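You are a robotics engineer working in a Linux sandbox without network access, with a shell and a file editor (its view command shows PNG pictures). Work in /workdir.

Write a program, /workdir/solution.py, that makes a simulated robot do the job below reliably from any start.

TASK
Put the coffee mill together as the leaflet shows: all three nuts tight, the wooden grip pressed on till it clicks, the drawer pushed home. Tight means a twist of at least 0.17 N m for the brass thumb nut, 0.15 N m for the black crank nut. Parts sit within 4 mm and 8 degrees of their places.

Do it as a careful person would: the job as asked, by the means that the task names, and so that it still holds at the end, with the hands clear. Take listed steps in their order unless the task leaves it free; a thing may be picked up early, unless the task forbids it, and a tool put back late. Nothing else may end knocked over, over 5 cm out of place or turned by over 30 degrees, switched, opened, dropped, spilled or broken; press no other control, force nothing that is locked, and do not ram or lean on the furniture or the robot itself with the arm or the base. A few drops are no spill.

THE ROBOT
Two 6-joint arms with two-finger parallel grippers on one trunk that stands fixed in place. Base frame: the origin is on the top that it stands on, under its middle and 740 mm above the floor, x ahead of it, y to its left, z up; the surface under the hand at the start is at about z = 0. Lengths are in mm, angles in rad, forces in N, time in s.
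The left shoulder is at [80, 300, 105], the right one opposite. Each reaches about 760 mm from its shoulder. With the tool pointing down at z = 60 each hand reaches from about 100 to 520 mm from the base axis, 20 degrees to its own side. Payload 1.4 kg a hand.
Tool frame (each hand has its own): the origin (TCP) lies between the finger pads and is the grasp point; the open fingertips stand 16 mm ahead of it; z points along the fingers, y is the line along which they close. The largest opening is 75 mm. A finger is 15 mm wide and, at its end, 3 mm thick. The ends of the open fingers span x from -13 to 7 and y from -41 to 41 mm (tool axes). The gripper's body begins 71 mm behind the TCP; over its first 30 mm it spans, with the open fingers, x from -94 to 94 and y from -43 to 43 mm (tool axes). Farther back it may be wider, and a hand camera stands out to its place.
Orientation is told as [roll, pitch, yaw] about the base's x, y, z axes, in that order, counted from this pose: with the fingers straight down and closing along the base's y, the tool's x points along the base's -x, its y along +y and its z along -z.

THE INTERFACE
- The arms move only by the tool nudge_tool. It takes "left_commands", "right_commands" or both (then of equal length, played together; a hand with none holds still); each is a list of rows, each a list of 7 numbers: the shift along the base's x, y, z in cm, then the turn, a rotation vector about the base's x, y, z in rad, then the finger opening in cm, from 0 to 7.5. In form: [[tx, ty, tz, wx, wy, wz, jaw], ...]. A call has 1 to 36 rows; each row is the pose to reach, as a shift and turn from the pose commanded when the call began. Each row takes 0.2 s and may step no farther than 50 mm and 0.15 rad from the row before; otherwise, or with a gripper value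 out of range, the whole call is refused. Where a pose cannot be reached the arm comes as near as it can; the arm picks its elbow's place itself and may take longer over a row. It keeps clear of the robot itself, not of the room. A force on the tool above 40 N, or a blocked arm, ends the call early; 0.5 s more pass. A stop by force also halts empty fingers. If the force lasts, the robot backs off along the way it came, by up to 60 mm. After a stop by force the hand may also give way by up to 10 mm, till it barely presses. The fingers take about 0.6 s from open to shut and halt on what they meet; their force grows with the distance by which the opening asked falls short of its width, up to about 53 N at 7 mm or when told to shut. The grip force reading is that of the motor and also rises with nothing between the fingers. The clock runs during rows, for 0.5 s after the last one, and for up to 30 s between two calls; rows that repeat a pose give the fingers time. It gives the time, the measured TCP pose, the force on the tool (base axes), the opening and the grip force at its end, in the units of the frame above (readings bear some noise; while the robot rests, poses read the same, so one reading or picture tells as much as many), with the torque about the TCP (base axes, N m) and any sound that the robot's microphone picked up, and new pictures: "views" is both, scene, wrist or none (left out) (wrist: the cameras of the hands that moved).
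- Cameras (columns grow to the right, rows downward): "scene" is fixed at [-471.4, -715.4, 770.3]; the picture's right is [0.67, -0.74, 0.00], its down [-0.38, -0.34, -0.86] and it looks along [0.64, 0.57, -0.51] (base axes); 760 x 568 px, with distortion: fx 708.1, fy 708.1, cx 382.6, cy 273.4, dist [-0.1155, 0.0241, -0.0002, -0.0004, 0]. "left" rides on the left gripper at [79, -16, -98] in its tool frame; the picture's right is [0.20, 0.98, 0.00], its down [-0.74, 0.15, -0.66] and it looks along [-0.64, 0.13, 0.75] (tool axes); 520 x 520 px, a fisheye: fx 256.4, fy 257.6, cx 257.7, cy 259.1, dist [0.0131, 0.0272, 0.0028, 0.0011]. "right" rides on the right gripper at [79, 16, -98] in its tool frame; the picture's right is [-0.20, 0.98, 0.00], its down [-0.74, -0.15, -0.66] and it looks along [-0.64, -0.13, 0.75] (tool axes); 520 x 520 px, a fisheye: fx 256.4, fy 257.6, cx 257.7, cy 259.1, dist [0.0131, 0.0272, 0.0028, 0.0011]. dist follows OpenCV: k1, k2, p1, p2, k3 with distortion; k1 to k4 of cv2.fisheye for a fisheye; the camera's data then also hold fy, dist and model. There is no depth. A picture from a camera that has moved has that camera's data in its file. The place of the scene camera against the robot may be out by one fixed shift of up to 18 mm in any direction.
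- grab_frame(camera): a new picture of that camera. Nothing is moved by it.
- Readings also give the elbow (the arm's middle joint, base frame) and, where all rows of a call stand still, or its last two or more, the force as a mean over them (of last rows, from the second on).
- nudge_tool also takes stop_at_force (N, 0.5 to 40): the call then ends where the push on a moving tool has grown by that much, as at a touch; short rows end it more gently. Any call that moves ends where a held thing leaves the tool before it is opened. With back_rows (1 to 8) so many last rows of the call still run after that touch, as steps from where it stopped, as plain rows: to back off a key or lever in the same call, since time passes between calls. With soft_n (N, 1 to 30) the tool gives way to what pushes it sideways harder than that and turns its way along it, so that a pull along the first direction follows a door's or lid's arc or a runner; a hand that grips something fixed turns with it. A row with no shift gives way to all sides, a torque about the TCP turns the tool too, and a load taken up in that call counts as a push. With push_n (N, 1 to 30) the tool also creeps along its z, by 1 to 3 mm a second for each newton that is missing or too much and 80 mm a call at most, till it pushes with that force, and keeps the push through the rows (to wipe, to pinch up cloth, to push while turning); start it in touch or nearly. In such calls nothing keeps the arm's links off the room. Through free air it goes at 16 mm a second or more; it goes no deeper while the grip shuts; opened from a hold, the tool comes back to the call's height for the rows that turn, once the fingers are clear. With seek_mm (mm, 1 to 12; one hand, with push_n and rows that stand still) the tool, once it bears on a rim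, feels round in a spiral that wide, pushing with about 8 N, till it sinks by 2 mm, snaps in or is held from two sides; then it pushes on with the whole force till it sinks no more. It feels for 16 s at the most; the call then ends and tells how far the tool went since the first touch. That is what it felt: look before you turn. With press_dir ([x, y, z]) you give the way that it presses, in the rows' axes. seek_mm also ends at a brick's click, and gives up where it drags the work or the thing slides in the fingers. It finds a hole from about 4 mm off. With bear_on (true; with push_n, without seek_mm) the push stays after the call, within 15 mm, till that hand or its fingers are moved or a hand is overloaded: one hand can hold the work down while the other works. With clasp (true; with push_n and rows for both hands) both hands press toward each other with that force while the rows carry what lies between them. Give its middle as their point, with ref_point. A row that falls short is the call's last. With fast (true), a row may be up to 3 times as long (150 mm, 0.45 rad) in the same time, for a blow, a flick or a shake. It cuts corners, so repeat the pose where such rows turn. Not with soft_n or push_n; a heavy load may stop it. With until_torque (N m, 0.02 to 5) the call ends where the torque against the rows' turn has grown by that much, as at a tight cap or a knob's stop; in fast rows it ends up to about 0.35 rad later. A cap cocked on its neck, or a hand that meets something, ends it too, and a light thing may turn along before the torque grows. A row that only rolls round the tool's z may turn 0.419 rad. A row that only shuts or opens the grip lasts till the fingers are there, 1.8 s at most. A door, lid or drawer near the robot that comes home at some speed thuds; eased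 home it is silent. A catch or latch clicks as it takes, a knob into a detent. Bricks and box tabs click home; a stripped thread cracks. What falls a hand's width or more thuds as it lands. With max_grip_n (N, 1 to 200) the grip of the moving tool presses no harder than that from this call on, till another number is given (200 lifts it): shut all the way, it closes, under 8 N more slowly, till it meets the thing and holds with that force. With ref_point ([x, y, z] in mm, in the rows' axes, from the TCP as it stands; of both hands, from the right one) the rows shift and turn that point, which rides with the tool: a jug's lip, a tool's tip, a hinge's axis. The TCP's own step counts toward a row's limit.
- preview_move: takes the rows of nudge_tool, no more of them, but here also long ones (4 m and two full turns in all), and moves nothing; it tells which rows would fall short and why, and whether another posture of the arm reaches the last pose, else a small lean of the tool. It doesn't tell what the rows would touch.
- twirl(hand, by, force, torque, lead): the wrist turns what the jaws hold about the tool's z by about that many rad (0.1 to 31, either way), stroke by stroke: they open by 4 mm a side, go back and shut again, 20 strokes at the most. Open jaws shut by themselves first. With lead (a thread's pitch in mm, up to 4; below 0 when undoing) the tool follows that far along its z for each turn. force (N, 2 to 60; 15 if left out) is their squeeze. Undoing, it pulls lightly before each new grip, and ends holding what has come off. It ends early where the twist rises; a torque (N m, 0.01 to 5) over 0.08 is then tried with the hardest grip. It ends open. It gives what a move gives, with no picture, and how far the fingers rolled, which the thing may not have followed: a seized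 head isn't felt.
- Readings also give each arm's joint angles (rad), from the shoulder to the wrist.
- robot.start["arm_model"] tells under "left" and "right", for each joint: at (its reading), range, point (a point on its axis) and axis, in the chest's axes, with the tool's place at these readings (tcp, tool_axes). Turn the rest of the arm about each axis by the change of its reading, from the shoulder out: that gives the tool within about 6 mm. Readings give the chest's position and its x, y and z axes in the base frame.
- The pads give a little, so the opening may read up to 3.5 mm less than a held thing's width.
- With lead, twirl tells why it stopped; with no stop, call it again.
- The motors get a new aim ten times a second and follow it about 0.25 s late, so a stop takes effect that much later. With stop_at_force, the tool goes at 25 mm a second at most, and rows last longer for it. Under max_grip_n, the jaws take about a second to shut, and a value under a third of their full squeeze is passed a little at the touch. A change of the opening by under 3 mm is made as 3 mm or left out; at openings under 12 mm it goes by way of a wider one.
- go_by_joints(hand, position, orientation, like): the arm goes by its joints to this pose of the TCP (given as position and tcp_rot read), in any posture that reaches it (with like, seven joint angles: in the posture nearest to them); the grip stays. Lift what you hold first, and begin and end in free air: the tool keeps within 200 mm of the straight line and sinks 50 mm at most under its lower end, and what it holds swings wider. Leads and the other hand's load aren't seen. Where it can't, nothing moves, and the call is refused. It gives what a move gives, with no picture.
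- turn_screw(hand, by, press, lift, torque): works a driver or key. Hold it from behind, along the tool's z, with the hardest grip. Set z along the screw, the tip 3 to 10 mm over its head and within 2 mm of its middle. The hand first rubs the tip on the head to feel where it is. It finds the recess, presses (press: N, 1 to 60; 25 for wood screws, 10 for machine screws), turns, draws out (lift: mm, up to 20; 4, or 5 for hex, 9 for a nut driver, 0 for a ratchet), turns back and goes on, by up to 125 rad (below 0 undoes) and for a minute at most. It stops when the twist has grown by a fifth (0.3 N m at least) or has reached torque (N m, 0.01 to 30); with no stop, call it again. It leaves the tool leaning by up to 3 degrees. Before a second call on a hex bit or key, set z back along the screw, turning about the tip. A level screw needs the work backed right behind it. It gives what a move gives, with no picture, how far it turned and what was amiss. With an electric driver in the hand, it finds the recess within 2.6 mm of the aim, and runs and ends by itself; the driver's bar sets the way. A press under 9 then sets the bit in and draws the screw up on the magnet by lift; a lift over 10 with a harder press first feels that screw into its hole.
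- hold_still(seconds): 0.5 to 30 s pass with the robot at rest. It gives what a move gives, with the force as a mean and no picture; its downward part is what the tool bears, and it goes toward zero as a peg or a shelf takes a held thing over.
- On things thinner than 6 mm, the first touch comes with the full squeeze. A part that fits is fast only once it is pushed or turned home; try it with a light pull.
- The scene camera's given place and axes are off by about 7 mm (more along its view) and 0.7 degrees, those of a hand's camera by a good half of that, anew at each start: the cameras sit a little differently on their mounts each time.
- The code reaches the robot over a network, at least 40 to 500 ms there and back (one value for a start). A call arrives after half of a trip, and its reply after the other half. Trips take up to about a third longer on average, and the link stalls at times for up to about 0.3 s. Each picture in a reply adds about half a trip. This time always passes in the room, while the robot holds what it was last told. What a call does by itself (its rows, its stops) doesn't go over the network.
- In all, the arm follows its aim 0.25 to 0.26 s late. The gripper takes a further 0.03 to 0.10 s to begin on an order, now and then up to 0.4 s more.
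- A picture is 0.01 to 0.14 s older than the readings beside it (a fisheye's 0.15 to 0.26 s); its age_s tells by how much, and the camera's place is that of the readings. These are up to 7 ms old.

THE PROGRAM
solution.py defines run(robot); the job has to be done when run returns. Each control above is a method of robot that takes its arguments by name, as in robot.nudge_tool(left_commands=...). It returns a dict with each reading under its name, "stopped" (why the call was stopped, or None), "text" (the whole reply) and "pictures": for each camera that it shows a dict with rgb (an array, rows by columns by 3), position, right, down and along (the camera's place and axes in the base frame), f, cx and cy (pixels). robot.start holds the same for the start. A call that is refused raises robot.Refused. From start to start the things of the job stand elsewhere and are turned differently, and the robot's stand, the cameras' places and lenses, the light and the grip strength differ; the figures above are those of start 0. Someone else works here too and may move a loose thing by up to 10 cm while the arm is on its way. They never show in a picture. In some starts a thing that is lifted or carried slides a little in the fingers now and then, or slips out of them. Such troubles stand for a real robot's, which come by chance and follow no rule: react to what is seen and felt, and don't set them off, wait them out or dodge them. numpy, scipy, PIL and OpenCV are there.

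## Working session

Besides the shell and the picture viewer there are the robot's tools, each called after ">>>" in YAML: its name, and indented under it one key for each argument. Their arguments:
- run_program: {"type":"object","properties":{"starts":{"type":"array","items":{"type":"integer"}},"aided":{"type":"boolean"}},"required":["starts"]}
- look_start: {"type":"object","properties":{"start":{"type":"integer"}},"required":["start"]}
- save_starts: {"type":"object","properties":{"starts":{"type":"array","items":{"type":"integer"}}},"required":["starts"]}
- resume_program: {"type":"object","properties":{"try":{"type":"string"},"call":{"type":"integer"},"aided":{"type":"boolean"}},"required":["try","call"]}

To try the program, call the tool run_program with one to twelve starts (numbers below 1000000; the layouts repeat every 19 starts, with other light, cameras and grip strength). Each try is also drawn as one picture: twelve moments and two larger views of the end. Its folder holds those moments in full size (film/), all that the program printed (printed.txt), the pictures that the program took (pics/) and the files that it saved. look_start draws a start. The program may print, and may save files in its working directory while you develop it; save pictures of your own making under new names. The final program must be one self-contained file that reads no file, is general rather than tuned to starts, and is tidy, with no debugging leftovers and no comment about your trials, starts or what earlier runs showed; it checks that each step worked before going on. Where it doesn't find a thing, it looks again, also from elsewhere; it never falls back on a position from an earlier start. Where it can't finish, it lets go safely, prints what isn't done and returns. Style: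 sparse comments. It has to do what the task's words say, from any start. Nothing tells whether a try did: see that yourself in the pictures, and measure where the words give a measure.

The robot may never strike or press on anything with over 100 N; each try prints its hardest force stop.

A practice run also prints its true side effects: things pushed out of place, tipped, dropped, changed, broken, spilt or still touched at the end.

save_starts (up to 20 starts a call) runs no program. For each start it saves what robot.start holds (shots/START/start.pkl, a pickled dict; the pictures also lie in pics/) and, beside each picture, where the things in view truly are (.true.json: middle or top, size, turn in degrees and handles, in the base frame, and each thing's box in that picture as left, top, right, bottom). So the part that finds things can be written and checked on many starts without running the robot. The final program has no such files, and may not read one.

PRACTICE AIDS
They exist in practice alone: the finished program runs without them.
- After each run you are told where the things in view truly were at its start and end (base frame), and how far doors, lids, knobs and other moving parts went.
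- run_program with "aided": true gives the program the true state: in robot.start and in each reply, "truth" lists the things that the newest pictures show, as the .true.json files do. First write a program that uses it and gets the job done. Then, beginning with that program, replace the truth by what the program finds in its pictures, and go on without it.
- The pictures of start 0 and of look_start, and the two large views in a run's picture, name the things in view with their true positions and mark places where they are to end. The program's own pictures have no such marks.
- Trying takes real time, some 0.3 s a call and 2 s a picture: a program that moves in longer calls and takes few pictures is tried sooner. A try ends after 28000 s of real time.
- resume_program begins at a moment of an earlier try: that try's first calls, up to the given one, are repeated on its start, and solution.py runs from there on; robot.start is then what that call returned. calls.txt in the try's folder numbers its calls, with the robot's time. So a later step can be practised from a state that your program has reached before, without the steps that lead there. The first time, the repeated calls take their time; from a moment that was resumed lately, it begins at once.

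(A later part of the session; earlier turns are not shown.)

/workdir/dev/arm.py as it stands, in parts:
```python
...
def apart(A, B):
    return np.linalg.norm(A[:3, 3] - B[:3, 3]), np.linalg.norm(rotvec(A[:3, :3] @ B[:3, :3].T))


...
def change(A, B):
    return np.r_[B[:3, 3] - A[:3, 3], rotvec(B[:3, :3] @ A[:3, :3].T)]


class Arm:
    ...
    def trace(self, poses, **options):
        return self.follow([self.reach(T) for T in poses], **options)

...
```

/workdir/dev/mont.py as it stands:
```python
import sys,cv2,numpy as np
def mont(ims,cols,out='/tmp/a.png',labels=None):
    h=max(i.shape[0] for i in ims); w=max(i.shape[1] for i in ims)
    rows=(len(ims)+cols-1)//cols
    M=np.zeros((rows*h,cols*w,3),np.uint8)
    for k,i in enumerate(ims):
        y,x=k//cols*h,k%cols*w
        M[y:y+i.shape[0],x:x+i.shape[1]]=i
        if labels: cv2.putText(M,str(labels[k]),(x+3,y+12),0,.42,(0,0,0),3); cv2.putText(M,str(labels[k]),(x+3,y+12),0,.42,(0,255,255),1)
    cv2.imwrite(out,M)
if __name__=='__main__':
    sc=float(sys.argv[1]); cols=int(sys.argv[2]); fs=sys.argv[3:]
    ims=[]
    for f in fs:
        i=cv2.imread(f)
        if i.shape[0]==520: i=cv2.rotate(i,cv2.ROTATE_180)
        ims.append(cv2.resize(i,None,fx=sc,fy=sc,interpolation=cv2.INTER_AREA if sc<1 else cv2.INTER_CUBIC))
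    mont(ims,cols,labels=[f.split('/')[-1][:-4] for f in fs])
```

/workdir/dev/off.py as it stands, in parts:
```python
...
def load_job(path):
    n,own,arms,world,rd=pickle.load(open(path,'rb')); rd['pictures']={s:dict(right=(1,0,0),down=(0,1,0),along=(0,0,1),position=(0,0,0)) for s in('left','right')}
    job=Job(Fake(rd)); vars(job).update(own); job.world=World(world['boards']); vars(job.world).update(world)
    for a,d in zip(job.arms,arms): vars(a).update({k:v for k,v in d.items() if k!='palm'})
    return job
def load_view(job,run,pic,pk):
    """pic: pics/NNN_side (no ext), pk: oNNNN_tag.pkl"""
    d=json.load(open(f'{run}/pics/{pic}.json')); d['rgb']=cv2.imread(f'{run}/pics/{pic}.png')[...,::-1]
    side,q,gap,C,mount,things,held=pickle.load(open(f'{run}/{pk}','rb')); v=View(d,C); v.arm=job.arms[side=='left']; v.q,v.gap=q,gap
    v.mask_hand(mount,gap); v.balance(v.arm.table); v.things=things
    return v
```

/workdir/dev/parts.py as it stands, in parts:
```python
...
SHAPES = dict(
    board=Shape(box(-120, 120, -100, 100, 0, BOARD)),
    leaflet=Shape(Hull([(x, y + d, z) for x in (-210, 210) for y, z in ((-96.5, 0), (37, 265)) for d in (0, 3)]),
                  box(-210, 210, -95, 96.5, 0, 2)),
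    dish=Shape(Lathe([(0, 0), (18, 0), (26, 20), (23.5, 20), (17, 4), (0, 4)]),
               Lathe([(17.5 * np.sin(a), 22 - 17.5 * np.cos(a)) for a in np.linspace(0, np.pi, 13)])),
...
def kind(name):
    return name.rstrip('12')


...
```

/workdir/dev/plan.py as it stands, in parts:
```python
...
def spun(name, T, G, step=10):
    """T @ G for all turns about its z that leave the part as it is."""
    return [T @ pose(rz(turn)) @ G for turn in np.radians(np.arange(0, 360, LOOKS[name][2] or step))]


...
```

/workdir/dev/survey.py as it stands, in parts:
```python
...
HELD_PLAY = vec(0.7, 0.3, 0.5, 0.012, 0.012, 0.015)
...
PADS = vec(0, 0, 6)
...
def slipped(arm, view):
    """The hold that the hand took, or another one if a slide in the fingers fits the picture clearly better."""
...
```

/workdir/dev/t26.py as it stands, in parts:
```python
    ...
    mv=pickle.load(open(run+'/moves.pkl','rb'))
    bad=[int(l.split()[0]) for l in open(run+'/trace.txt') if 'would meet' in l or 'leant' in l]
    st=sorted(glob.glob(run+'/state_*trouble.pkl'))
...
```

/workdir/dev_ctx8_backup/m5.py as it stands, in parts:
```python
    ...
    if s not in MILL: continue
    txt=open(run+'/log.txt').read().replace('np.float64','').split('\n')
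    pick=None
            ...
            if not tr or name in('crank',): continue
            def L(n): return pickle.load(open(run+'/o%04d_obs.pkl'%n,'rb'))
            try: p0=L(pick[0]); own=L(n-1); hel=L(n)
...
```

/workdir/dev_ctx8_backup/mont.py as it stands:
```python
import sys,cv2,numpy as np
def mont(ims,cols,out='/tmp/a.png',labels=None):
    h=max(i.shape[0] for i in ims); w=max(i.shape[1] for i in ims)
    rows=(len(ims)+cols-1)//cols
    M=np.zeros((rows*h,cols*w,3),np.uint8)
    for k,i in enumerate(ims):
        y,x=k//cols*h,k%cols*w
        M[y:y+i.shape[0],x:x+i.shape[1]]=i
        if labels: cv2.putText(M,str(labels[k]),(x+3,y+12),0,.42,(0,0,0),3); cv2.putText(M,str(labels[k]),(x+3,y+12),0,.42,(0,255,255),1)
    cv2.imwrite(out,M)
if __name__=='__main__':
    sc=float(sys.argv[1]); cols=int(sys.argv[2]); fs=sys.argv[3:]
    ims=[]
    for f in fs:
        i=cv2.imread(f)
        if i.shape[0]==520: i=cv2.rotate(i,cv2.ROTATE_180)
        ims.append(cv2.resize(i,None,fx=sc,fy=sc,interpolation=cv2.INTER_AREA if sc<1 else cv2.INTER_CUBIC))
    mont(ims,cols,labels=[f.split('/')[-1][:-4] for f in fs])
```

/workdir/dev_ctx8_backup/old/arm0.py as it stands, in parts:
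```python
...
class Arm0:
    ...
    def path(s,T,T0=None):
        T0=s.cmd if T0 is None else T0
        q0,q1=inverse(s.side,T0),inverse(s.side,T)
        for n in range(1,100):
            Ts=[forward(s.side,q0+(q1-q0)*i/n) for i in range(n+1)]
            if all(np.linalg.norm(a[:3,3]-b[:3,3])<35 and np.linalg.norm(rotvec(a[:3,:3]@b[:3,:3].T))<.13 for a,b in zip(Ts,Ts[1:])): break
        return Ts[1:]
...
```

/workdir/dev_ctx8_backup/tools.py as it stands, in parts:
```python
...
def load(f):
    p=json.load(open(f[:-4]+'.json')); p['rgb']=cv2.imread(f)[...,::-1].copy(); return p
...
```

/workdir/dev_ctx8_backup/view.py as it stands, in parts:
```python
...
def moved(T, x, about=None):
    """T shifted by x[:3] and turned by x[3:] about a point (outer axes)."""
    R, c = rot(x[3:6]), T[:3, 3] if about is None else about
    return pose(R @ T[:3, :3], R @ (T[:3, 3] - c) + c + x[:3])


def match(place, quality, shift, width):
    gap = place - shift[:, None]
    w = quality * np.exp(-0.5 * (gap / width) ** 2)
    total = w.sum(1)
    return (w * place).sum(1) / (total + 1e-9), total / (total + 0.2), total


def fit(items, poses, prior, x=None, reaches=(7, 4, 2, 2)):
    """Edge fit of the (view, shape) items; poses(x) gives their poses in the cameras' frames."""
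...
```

```bash
cd /workdir/dev; cat > t27.py <<'E'
"""re-anchor triggers on saved held views, anchor = pick-time grasp"""
from off import *
import re
for s in sys.argv[1:]:
    run=glob.glob(f'../runs/*_start{s}')[-1]; job=load_job(sorted(glob.glob(run+'/state_*step3.pkl') or glob.glob(run+'/state_*step2.pkl'))[0])
    calls=[int(l.split()[0]) for l in open(run+'/trace.txt') if "'views': 'wrist'" in l]
    pics=sorted(glob.glob(run+'/pics/*.png'),key=lambda f:int(os.path.basename(f).split('_')[0]))[3:]
    pic={c:os.path.basename(p)[:-4] for c,p in zip(calls,pics)}
    for ln in open(run+'/log.txt'):
        m=re.match(r'\[(\d+)\] gripped (\w+)',ln)
        if not m: continue
        n,name=int(m[1]),m[2]
        try: p0=pickle.load(open(run+'/o%04d_obs.pkl'%n,'rb'))
        except FileNotFoundError: continue
        g0=inv(p0[5][name])@p0[3]@inv(p0[4]); out=[]
        for k in range(n+1,n+12):
            f=run+'/o%04d_obs.pkl'%k
            if not os.path.exists(f) or pickle.load(open(f,'rb'))[6]!=name: continue
            v=load_view(job,run,pic[k],os.path.basename(f)); arm=v.arm; T=v.things[name]
            g=inv(T)@v.C@inv(arm.mount); g0s=min(spun(kind(name),np.eye(4),g0,1),key=lambda U:apart(U,g)[1])
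            class A: held=name; tool=v.C@inv(arm.mount); anchor=g0s; mount=arm.mount
            shape=SHAPES[kind(name)]; part=inv(g0s)
            f0=fit([(v,shape)],lambda x:[inv(A.mount)@moved(part,x,PADS)],HELD_PLAY,reaches=(5,3,2))
            r=slipped(A,v); out.append('%.2f%s'%(f0.score[0],'' if r is A.anchor else str(change(part,inv(r))[[0,2,4]]*[1,1,57])))
        print(s,n,name,*out)
E
./py t27.py 23 28 30 33 2>&1 | cut -c1-170
```

```text
23 27 ring 0.67 0.74 0.74 0.68 0.61
23 47 spindle 0.37 0.41 0.40 0.38 0.40
23 102 hopper 0.58 0.59 0.59 0.59 0.59
23 151 nut1 0.62 0.63 0.59 0.56 0.59
23 254 nut2 0.40 0.45 0.39 0.36 0.36
23 352 bush 0.60 0.58 0.55 0.61 0.59
23 390 cover 0.54 0.55 0.55 0.53 0.53
23 430 crank 0.52 0.48 0.48 0.51 0.54
23 462 crank 0.40 0.36 0.36 0.37 0.39
28 28 ring
28 38 ring 0.64 0.66 0.59 0.60
28 56 spindle 0.40 0.42 0.44 0.45 0.43
28 109 hopper 0.50 0.49 0.49 0.49 0.49
28 150 nut1 0.54 0.56 0.60 0.57
28 236 nut2 0.53
30 27 ring 0.62 0.64 0.61 0.66 0.62
30 160 spindle 0.31 0.36 0.40 0.41 0.36
30 197 hopper 0.57 0.57 0.56 0.56 0.56
30 232 nut1 0.36 0.29 0.27[ 1.66 -7.45 25.37] 0.33
30 332 nut2 0.52 0.50 0.50 0.51 0.51
30 469 bush 0.76 0.75 0.78 0.78 0.77
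30 554 cover 0.57 0.58 0.59 0.59 0.58
30 580 crank 0.48 0.47 0.48 0.44 0.47
30 608 crank 0.47[1.59 0.46 9.17] 0.48 0.47 0.49 0.54
33 27 ring 0.50 0.53 0.54 0.50 0.44
33 51 spindle 0.36 0.34 0.37 0.34 0.35 0.36
33 130 hopper 0.51 0.51 0.50 0.51 0.51
33 165 nut1 0.57 0.54 0.52 0.58 0.58
33 268 nut2 0.55
```

```bash
cd /workdir/dev; R=../runs/039_start30; python mont.py 0.8 4 $R/o0228_obs_nut1.png $R/o0232_obs_nut1.png $R/o0234_obs_nut1.png $R/o0236_obs_nut1.png $R/o0237_obs_nut1.png $R/o0238_obs_nut1.png $R/o0239_obs_nut1.png $R/o0240_obs_nut1.png; ./lg 039_start30 140 226 246
```

```text
[227] locate nut1 [(0.44 1.90 6) (0.44 1.90 6) (0.40 1.60 0) (0.40 1.50 0)]
[227] plan nut1 right 3.73 26.05 20 [-2.67 0. 21.54]
[232] gripped nut1 23.80 24.30 [-1.36 -0.37 -1.05][-0.1 0.3 -0. ]
[232] in hand [-1.25 0.23 -0.46][-0.7 1.2 -0.6] -1.02
[234] at mill 0.58
[235] watch left [-147.09 209.74 72.34] [ 0.11 0.88 -0.46]
[237] at [-1.65 -1.26 16.48] 0.74 [1 3.30 0.80] [([256 12 115] [105 124] -158 1)]
[239] at [ 0.27 0.29 15.52] 0.70 [-2.10 -2.60 -1.40] [([258 12 113] [103 123] -158 1)]
[241] at [0.22 0.24 6.33] 1.02 [0.70 0 8.90] [([257 13 104] [95 114] -159 0)]
[243] first stroke 2.20 None [1.87 2.09 6.45] [0.30 -2.40 3.10]
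[246] check nut1 0.50 [0.16 0.29 0.36] 0.12 [([257 13 104] [95 114] 74 0)]
```

View /tmp/a.png

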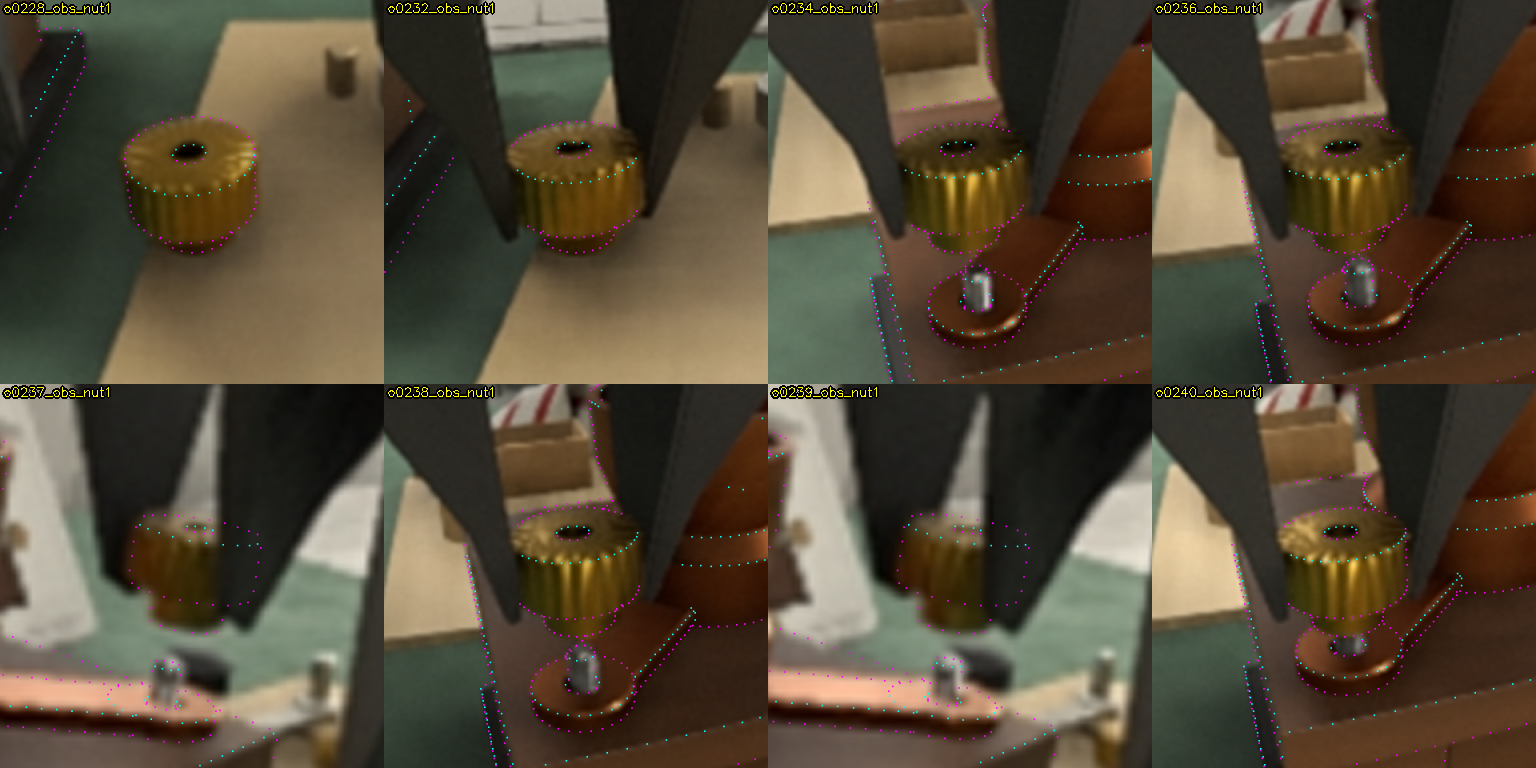

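```bash
cat /tmp/dry.txt | tail -40; cd /workdir/dev; ls; wc -l $(for m in $(cat modules.txt); do echo $m.py; done)
```

```text
arm.py
ba.py
build.py
calib.py
cam.py
col.pkl
dev.py
dry
e1.py
e2.py
e3.py
e4.py
ed.py
ex4.py
fb.py
find.py
finger.pkl
handle.py
job.py
kin.py
lg
m1.py
m2.py
m3.py
m4.py
m5.py
modules.txt
mont.py
objs0.pkl
off.py
old
parts.py
plan.py
plot.py
py
shp.py
solids.py
st
survey.py
t1.py
t10.py
t10b.py
t11.py
t12.py
t13.py
t14.py
t15.py
t16.py
t17.py
t18.py
t19.py
t2.py
t20.py
t21.py
t22.py
t23.py
t24.py
t25.py
t26.py
t27.py
t3.py
t4.py
t5.py
t6.py
t7.py
t8.py
t9.py
tools.py
view.py
w
wb.py
wb0.pkl
wb1.pkl
wb2.pkl
wb2.py
world.py
x1.py
x2.py
x3.py
x4.py
   122 kin.py
    37 cam.py
   147 solids.py
   157 view.py
   132 parts.py
   340 arm.py
   108 calib.py
   212 find.py
    87 world.py
   172 plan.py
   313 survey.py
   173 handle.py
   627 job.py
  2627 total
```

```bash
cd /workdir/dev; cat world.py survey.py
```

```text
class World:
    """Where the things are."""

    def __init__(self, boards):
        self.boards = sorted(boards, key=lambda T: T[1, 3])
        self.things, self.fitted, self.perched = {}, {}, set()
        self.home, self.bases = None, BASES.items
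        self.cup = self.boards[1] @ pose(p=(5, -50, BOARD))

    def region(self):
        return (40, self.boards[0][1, 3] - 330), (540, self.boards[1][1, 3] + 230)

    def holders(self, name):
        return dict(spindle=[self.cup], washer=[self.boards[0] @ pose(p=(85, 0, 16))]).get(name, [])

    def without(self, name):
        other = World(self.boards)
        other.things, other.home = {n: T for n, T in self.things.items() if n != name}, self.home
        return other

    def fixed(self):
        """The table and the boards come first."""
        return [block(-400, 1000, -900, 900, -60, 0), *(item for T in self.boards for item in placed(BULK['board'], T)),
                post(60, 0, 100), (pose(ry(-0.336), (-88, 0, 340)), vec(32, 32, 280), -1), *placed(BULK['pegs'], self.boards[0]),
                *placed(BULK['cup'], self.boards[1] @ pose(p=(5, -50, 0))), *self.bases]

    def bulk(self, *without):
        return [item for name, T in self.things.items() if name not in without for item in placed(BULK[kind(name)], T)]

    def taken(self, name):
        bases = [post(75, 0, 200, *shoulder(side)[:2]) for side in ('left', 'right')]
        cup = [] if name == 'spindle' else placed(BULK['cup'], self.boards[1] @ pose(p=(5, -50, 0)))
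        return Obstacles(self.bulk(name) + bases + cup + [post(70, 0, 300, 0, 0)])

    def support(self, P):
        height = np.zeros(P.shape[:-1])
        for T in self.boards:
            height[(np.abs(apply(inv(T), P)[..., :2]) < [124, 104]).all(-1)] = BOARD
        if self.home is not None:
            height[(np.abs(apply(inv(self.things['body']), P)[..., :2]) < 62).all(-1)] = TOP
        return np.where((np.abs(apply(inv(self.boards[0]), P)[..., :2] - [85, 0]) < [5, 12]).all(-1), 16, height)

    def leeway(self, name, T):
        """How far a thing found near T may be off it; it may lean where the ground under it is uneven."""
        under = self.support(apply(T, SHAPES[name].corners))
        if name == 'crank' or T[2, 3] > TOP + 3 or np.ptp(under) > 0 and name not in ('body', 'leaflet', 'washer'):
            return vec(5, 5, 3, 0.15, 0.15, 0.15)
        return vec(5, 5, 0.8, 0.03, 0.03, 0.15) * (1 if SHAPES[name].radius < 70 else vec(3, 3, 1, 0.2, 0.2, 1))

    def grounded(self, name, T):
        """T, lifted out of the ground if it is sunk in a little."""
        corners = apply(T, SHAPES[kind(name)].corners)
        sunk = self.support(corners) - corners[:, 2]
        return shifted(T, UP * sunk[sunk < 3.5].max(initial=0))

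    def set_down(self, name, T):
        """Notes where a loose thing lies; a round one gets its y axis level."""
        if not LOOKS[kind(name)][2]:
            T = pose(rz(np.arctan2(T[1, 2], T[0, 2])) @ ry(tilt_of(T)), T[:3, 3])
        self.things[name] = self.grounded(name, T)

    def put_mill(self, T):
        self.things['body'] = T
        for name, seat in self.fitted.items():
            self.things[name] = T @ seat

    def mark_fitted(self, name, T):
        self.fitted[name], self.things[name] = inv(self.things['body']) @ T, T

    def turn_crank(self, angle, keep=0.0):
        """Notes a turn of the crank, and keeps only a share of its lean and shift off the spindle."""
        seat = self.fitted['crank']
        level = pose(rz(heading_of(seat)) @ ry(0.02), UP * SEATS['crank'].height)
        step = pose(rz(angle)) @ moved(level, keep * change(level, seat)) @ inv(seat)
        for name in {'crank', 'grip'} & set(self.fitted):
            self.mark_fitted(name, self.things['body'] @ step @ self.fitted[name])

    def update(self, poses):
        self.put_mill(poses['body'])
        for name, T in poses.items():
            if name in self.fitted:
                self.mark_fitted(name, T)
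            else:
                self.things[name] = T

    def shows(self, name):
        return dict(ring='hopper', bush='cover', washer='cap').get(name) not in self.fitted
# Heading from the shoulder, distance, height, tilt, lean and roll of the right hand; the left one mirrors them.
SURVEY = [(0, 290, 200, 14, 0, 0), (-12, 170, 195, 12, 0, 0), (15, 210, 195, 10, -6, -75), (22, 330, 195, 18, -8, -60),
          (38, 400, 190, 24, 0, 0), (48, 330, 205, 38, 12, 20), (58, 240, 200, 12, 0, 0), (45, 260, 195, 10, 8, 70),
          (12, 300, 195, 14, 10, 65)]
UNKNOWN = [block(-300, 900, -900, 900, -50, 0), block(100, 420, -200, 520, 0, 125), block(480, 900, -300, 420, 0, 270)]
HAND_PLAY = vec(2, 2, 1.5, 0.007, 0.007, 0.007)
MILL_PLAY = vec(3, 3, 0.02)
HELD_PLAY = vec(0.7, 0.3, 0.5, 0.012, 0.012, 0.015)
SLIP_PLAY = vec(1.5, 0.4, 1.0, 0.015, 0.08, 0.02)
PADS = vec(0, 0, 6)
PIVOTS = dict(spindle=(0, 0, 0), crank=(0, 0, 6))
CRANK_PLAY = vec(0.5, 0.5, 0.3, 0.025, 0.025, 0.04)
Sight = namedtuple('Sight', 'view score')
LOOSE = 'hopper drawer cover dish spindle ring crank washer nut1 nut2 cap bush grip'.split()


def survey_pose(side, heading, distance, height, tilt, lean, roll):
    s = 1 if side == 'right' else -1
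    heading, tilt, lean, roll = np.radians([s * heading, tilt, s * lean, s * roll])
    return pose(rz(heading) @ ry(-tilt) @ rx(lean) @ DOWN @ rz(-roll),
                shoulder(side) * [1, 1, 0] + rz(heading) @ vec(distance, 0, height))


def parked(side):
    return vec(0.75 if side == 'left' else -0.75, -0.25, 1.55, 1.2, 0, 0)


def middle(name, T):
    return apply(T, SHAPES[kind(name)].middle)


def finger_screens(arm, view):
    return [(FINGER, inv(view.C) @ arm.tool @ np.diag([1, s, 1, 1]) @ pose(p=(0, arm.gap / 2, 0))) for s in (1, -1)]


def slipped(arm, view):
    """The hold that the hand took, or another one if a slide in the fingers fits the picture clearly better."""
    shape, down, part = SHAPES[kind(arm.held)], -arm.tool[2, :3], inv(arm.anchor)

    def tried(T, play):
        f = fit([(view, shape)], lambda x: [inv(arm.mount) @ moved(T, x, PADS)], play, reaches=(5, 3, 2))
        return f.score[0], inv(moved(T, f.x, PADS))

    turns = np.array([0, -1, 1, -2, 2]) * min(5 / shape.radius, 0.22)
    starts = [moved(part, np.r_[slide * down, 0, turn, 0], PADS) for slide in (0, 4, -4, 8, 13) for turn in turns]
    score, grasp = max((tried(T, SLIP_PLAY) for T in starts), key=lambda f: f[0])
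    #D note('slipped', tried(part, HELD_PLAY)[0], score, change(part, inv(grasp)))
    return grasp if score > max(tried(part, HELD_PLAY)[0] + 0.09, 0.33) else arm.anchor


def best_guess(views, name, guesses, play):
    """The merit and the pose of the guess from which a part fits the views best."""
    def tried(T):
        f = fit([(view, SHAPES[name]) for view in views], lambda x: [inv(view.C) @ moved(T, x) for view in views], play, reaches=(6, 3, 2))
        return (f.score - 0.2) @ f.seen ** 0.5, moved(T, f.x)

    found = [tried(T) for T in guesses]
    #D note('guesses', name, np.array(sorted(f[0] for f in found)[::-1][:6]))
    return max(found, key=lambda f: f[0])


class Lookout:
    """Both arms, and what their cameras find."""

    def __init__(self, robot):
        self.robot, self.readings = robot, dict(robot.start)
        self.arms = [Arm(robot, side, self.readings) for side in ('right', 'left')]
        self.world, self.sweeps = None, 0

    def other(self, arm):
        return self.arms[arm is self.arms[0]]

    def scene(self, *without):
        return self.world.fixed() + self.world.bulk(*without) if self.world else UNKNOWN

    def obstacles(self, arm, *without):
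        other = self.other(arm)
        return Obstacles(self.scene(arm.held, *without) + other.bulk(other.q, other.gap))

    def airspace(self, arm):
        """The obstacles for travel, which keeps above low things wherever they may have been put."""
        return Obstacles(self.obstacles(arm).items + [block(-400, 1000, -900, 900, -60, 28)])

    def park(self, arm):
        if np.abs(arm.q - parked(arm.side)).max() > 0.1:
            arm.travel(parked(arm.side), self.airspace(arm))

    def use(self, arm):
        self.park(self.other(arm))
        return arm

    def nearest(self, point):
        return min(self.arms, key=lambda arm: np.linalg.norm(point - shoulder(arm.side)))

    def sweep(self, arm):
        self.use(arm)
        views, aside = [], (0, 9, -8)[self.sweeps // 2 % 3]
        self.sweeps += 1
        for k, (heading, *place) in enumerate(SURVEY):
            arm.jaw = (75, 50, 30)[k % 3]
            q = arm.solve(survey_pose(arm.side, heading + aside, *place))
            if margin(q) > 0 and arm.route(q, self.obstacles(arm)):
                arm.travel(q, self.obstacles(arm), look=True)
                views.append(arm.snap())
        return views

    def survey(self):
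        views, first = [], {arm: [] for arm in self.arms}
        if not self.sweeps:
            first = {arm: [arm.view()] for arm in self.arms}
            for arm in self.arms:
                arm.play([vec(-10, 0, 12, 0, 0, 0), vec(-20, 0, 40, 0, -0.12, 0), vec(-30, 0, 70, 0, -0.24, 0)])
        for arm in self.arms:
            seen = first[arm] + self.sweep(arm)
            fit_mount(arm, seen[:7])
            views += map(arm.prepare, seen)
        marks = [(SHAPES['board'], T) for T in rough_calibration(views, self.arms)]
        world = World(calibrate(views, self.arms, marks, (8, 5, 3, 2))[0])
        mills = search('body', views, world, *world.region())
        if not mills:
            raise Trouble('the mill was not found')
        marks = [(SHAPES['board'], T) for T in world.boards] + [(SHAPES['body'], mills[0].pose)]
        *boards, mill = calibrate(views, self.arms, marks, (10, 8, 5, 3, 2, 2))[0]
        world = World(boards)
        world.put_mill(face_studs(flat(*mill[:2, 3], heading_of(mill)), best_views(views, middle('body', mill), 14)))
        world.bases = [placed([item], arm.base)[0] for item, arm in zip(BASES.items, self.arms)]
        for view in views:
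            view.screens = [(SHAPES['body'], inv(view.C) @ world.things['body'])]
        world.things['leaflet'] = find_leaflet(views, world).pose
        for least in (0.33, 0.2):
            for name in (name for name in LOOSE if name not in world.things):
                found = search(kind(name), views, world, *world.region(), world.holders(name))
                #D note(name, found and (found[0].edge, middle(name, found[0].pose), np.degrees(tilt_of(found[0].pose))))
                if found and found[0].edge > least:
                    world.set_down(name, found[0].pose)
        self.world = world
        self.face_drawer(views)
        world.home = world.things['body']

    def face_drawer(self, views):
        """Settles on which of its two possible sides the mill has the drawer's opening."""
        ways = [self.world.things['body'] @ pose(rz(turn)) for turn in (0, np.pi)]
        for attempt in range(5):
            votes = [(shows_opening(T, view), k) for k, T in enumerate(ways) for view in views]
            votes = [k if seen else 1 - k for seen, k in votes if seen is not None]
            if votes:
                return self.world.put_mill(ways[int(np.mean(votes) > 0.5)])
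            T = min(ways, key=lambda T: -T[0, 1])
            point = apply(T, (0, -75, 22))
            arm = self.nearest(point) if attempt % 2 == 0 else self.other(self.nearest(point))
            views = [self.look_at(arm, point, views[-1:], lambda eye: 12 * max(0.55 - facing(T, eye), 0)).view]
        raise Trouble("the drawer's opening was not found")

    def look_at(self, arm, point, before=(), rate=lambda eye: 0, far=165, **free):
        """Observes a point from a place unlike those of the views before."""
        def cost(option):
            alike = [unit(option[2] - point) @ unit(view.C[:3, 3] - point) for view in before]
            return option[0] + rate(option[2]) + 12 * max([a - 0.8 for a in alike] + [0])

        obstacles = self.airspace(self.use(arm))
        for _, q, _ in sorted(look_poses(arm, point, obstacles, far), key=cost)[:6]:
            arm.jaw = arm.jaw if arm.held else 75
            if arm.route(q, obstacles):
                arm.travel(q, obstacles, look=True)
                return self.observe(arm, **free)
        raise Trouble(f'the {arm.side} hand cannot look there')

    def observe(self, arm, boards=True, search=False, **free):
        """Takes a picture and fits to it the hand's place, the mill's, the held part's, and those of the free things.

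        Each free thing comes with how far it may have moved."""
        world, before = self.world, arm.drift
        arm.drift = np.eye(4)
        view, tool, other = arm.picture(), arm.tool, self.other(arm)
        view.screens = finger_screens(other, view)
        if search:
            arm.anchor = slipped(arm, view)
        if 'crank' in world.fitted:
            world.turn_crank(0, 0.5)
            free = {'crank': CRANK_PLAY, **free}
        free = {name: np.diag(play) if play.ndim == 1 else play for name, play in free.items()}
        mill, part, hand = world.things['body'], inv(arm.anchor), tool[:3, 3]
        seats = {name: seat for name, seat in dict(world.fitted, body=np.eye(4)).items() if world.shows(name)}
        loose = {name: world.things[name] for name in free if name not in seats}
        marks = [*zip(('board1', 'board2'), world.boards), ('cup', shifted(world.cup, -BOARD * UP))] * boards
        names = [*seats, *loose, *(name for name, _ in marks), *[arm.held] * bool(arm.held)]
        slots = {name: slice(16 + 6 * k, 22 + 6 * k) for k, name in enumerate(free)}

        def own(name, T, x):
            pivot = PIVOTS.get(name, SHAPES[kind(name)].middle)
            return moved(T, free[name] @ x[slots[name]], apply(T, pivot)) if name in free else T

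        def state(x):
            base = moved(mill, (*x[6:8], 0, 0, 0, x[8]))
            things = {name: own(name, T, x) for name, T in [*((name, base @ seat) for name, seat in seats.items()), *loose.items()]}
            if 'grip' in seats:
                things['grip'] = own('grip', things['crank'] @ inv(seats['crank']) @ seats['grip'], x)
            return moved(np.eye(4), x, hand), things, moved(part, x[9:15], PADS)

        def poses(x):
            drift, things, in_hand = state(x)
            inward, held = inv(drift @ view.C), inv(arm.mount) @ in_hand
            held[:3, 3] *= 1 + x[15]
            return [inward @ T for T in [*things.values(), *(T for _, T in marks)]] + [held] * bool(arm.held)

        size = 0.25 / SHAPES[kind(arm.held)].radius if arm.held else 1
        prior = np.r_[HAND_PLAY, MILL_PLAY * (0.01 if other.held else 1), HELD_PLAY, size, np.ones(6 * len(free))]
        start = np.r_[change(tool, before @ tool) * 0.7, np.zeros(len(prior) - 6)]
        items, body = [(view, SHAPES[kind(name)]) for name in names], names.index('body')
        found = fit(items, poses, prior, start, (9, 6, 4, 2, 2))
        if found.score[body] < 0.4 and found.seen[body] > 100 and not boards:
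            starts = [np.r_[view.C[:3, :3] @ rz(a)[:, 0] * 8, start[3:]] for a in np.arange(7) * 2 * np.pi / 7]
            others = [fit(items, poses, prior * np.r_[2, 2, 2, np.ones(len(prior) - 3)], x, (9, 6, 4, 2, 2)) for x in starts]
            #D note('   restart', found.score[body], np.array([f.score[body] for f in others]))
            found = max([found, *others], key=lambda f: f.score[body] + 0.05 * (f is found))
        arm.drift, things, in_hand = state(found.x)
        arm.grasp, view.C = inv(in_hand), arm.drift @ view.C
        world.update(things)
        view.screens = [(SHAPES[name], inv(view.C) @ things[name]) for name in ('body', 'hopper') if name in seats]
        view.screens.append((SHAPES['cup'], inv(view.C) @ shifted(world.cup, -BOARD * UP)))
        score = {name: value if seen > 15 else None for name, value, seen in zip(names, found.score, found.seen)}
        #D note('obs', found.x[:6], 'mill', found.x[6:9], *([arm.held, found.x[9:15], found.x[15] * 100] if arm.held else []), *[(n, free[n] @ found.x[k]) for n, k in slots.items()], ' '.join('%s:%d' % (n[:3], v * 100) for n, v in score.items() if v is not None))
        #D last = arm.held or (list(free) or [0])[-1]
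        #D last and show(view, {**{n: world.things[n] for n in [*seats, *loose] if n != last}, last: arm.part if arm.held else world.things[last]}, 'obs')
        return Sight(view, score)

    def watch(self, arm, poses, point):
        """Has the other hand look at a point from the side, clear of the arm at these poses. Returns whether it can."""
        helper, own = self.other(arm), unit(point - apply(poses[-1], arm.mount[:3, 3]))
        space = self.airspace(helper)
        obstacles = Obstacles(space.items + [item for T in poses for item in arm.bulk(arm.solve(T), arm.gap + 10)])

        def cost(option):
            ray = unit(point - option[2])
            return option[0] + 8 * (own @ ray) ** 2 + 6 * ray[2] ** 2

        helper.jaw = 75
        for _, q, _ in sorted(look_poses(helper, point, obstacles, 175, (20, 35, 50, 65), (10, 25, 39)), key=cost)[:5]:
            if helper.route(q, space):
                try:
                    helper.travel(q, space, look=True)
                except Trouble:
                    break
                #D note('watch', helper.side, apply(helper.tool, helper.mount[:3, 3]) - point, own)
                return True
        self.park(helper)
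        return False

    def cross_check(self, arm):
        """Has the other hand's camera measure the held part along the line of sight of the camera that rides with it."""
        name, shape, part, across = arm.held, SHAPES[kind(arm.held)], arm.part, arm.tool[:3, 1]
        ray = unit(part[:3, 3] - apply(arm.tool, arm.mount[:3, 3]))
        axes = np.c_[ray, across, np.cross(ray, across)]
        self.world.things[name] = part
        play = np.kron(np.eye(2), axes) * [2.5, 0.4, 0.5, 0.006, 0.015, 0.006]
        view, score = self.observe(self.other(arm), False, **{name: play})
        del self.world.things[name]
        view.screens += finger_screens(arm, view)

        def tried(T):
            f = fit([(view, shape)], lambda x: [inv(view.C) @ moved(T, play @ x, apply(T, shape.middle))], np.ones(6), reaches=(6, 3, 2))
            T = moved(T, play @ f.x, apply(T, shape.middle))
            return f.score[0] * (f.seen[0] > 20) - 0.012 * apart(T, part)[0], T

        best, T = max((tried(shifted(part, ray * by)) for by in (0, -3, 3, -6, 6)), key=lambda f: f[0])
        #D note('   cross', score['body'], best, change(part, T)[:3] @ axes)
        if best > 0.3 and (score['body'] or 0) > 0.33:
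            arm.grasp = arm.anchor = inv(T) @ arm.tool

    def locate_mill(self, sure=0.3):
        """Makes sure that the mill is where it was, and finds it again if it is not."""
        world, views, was = self.world, [], self.world.things['body']
        centre = middle('body', was)
        near = self.nearest(centre)
        for arm in (near, self.other(near), near):
            sight = self.look_at(arm, centre + 30 * UP, views, far=260)
            if (sight.score['body'] or 0) > sure:
                return
            sight.view.screens = []
            views.append(sight.view)
        found = search('body', views, World(world.boards), centre - 160, centre + 160)
        if not found or found[0].edge < 0.3:
            raise Trouble('the mill was not found')
        T = found[0].pose
        world.put_mill(flat(*T[:2, 3], heading_of(was) + wrap(heading_of(T) - heading_of(was), np.pi / 2)))

    def look_for(self, name, T, views):
        """Looks closely for a loose thing near T, then round about. Returns whether it is there."""
        centre, world = middle(name, T), self.world
        for reach, least in ((45, 0.37), (130, 0.36), (130, 0.34)):
            views.append(self.look_at(self.nearest(centre), centre, views).view)
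            found = search(kind(name), views, world.without(name), centre - reach, centre + reach, [T], 5)
            #D note('locate', name, [(round(f.edge, 2), round(f.merit, 1), int(np.degrees(tilt_of(f.pose)))) for f in found[:4]])
            #D found and show(views[-1], {name: found[0].pose}, 'locate')
            if found and found[0].edge > least:
                world.set_down(name, found[0].pose)
                return True
        return False

    def locate(self, name):
        """Looks for a loose thing where it was, then all over the table."""
        world, views = self.world, []
        if name in world.perched or name in world.things and self.look_for(name, world.things[name], views):
            return world.things[name]
        for arm in self.arms:
            views += map(arm.prepare, self.sweep(arm))
        tried = []
        for found in search(kind(name), views, world.without(name), *world.region(), world.holders(name)):
            if len(tried) < 3 and all(apart(found.pose, T)[0] > 60 for T in tried):
                tried.append(found.pose)
                if self.look_for(name, found.pose, []):
                    return world.things[name]
        raise Trouble(f'the {LABELS[kind(name)]} was not found')
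```

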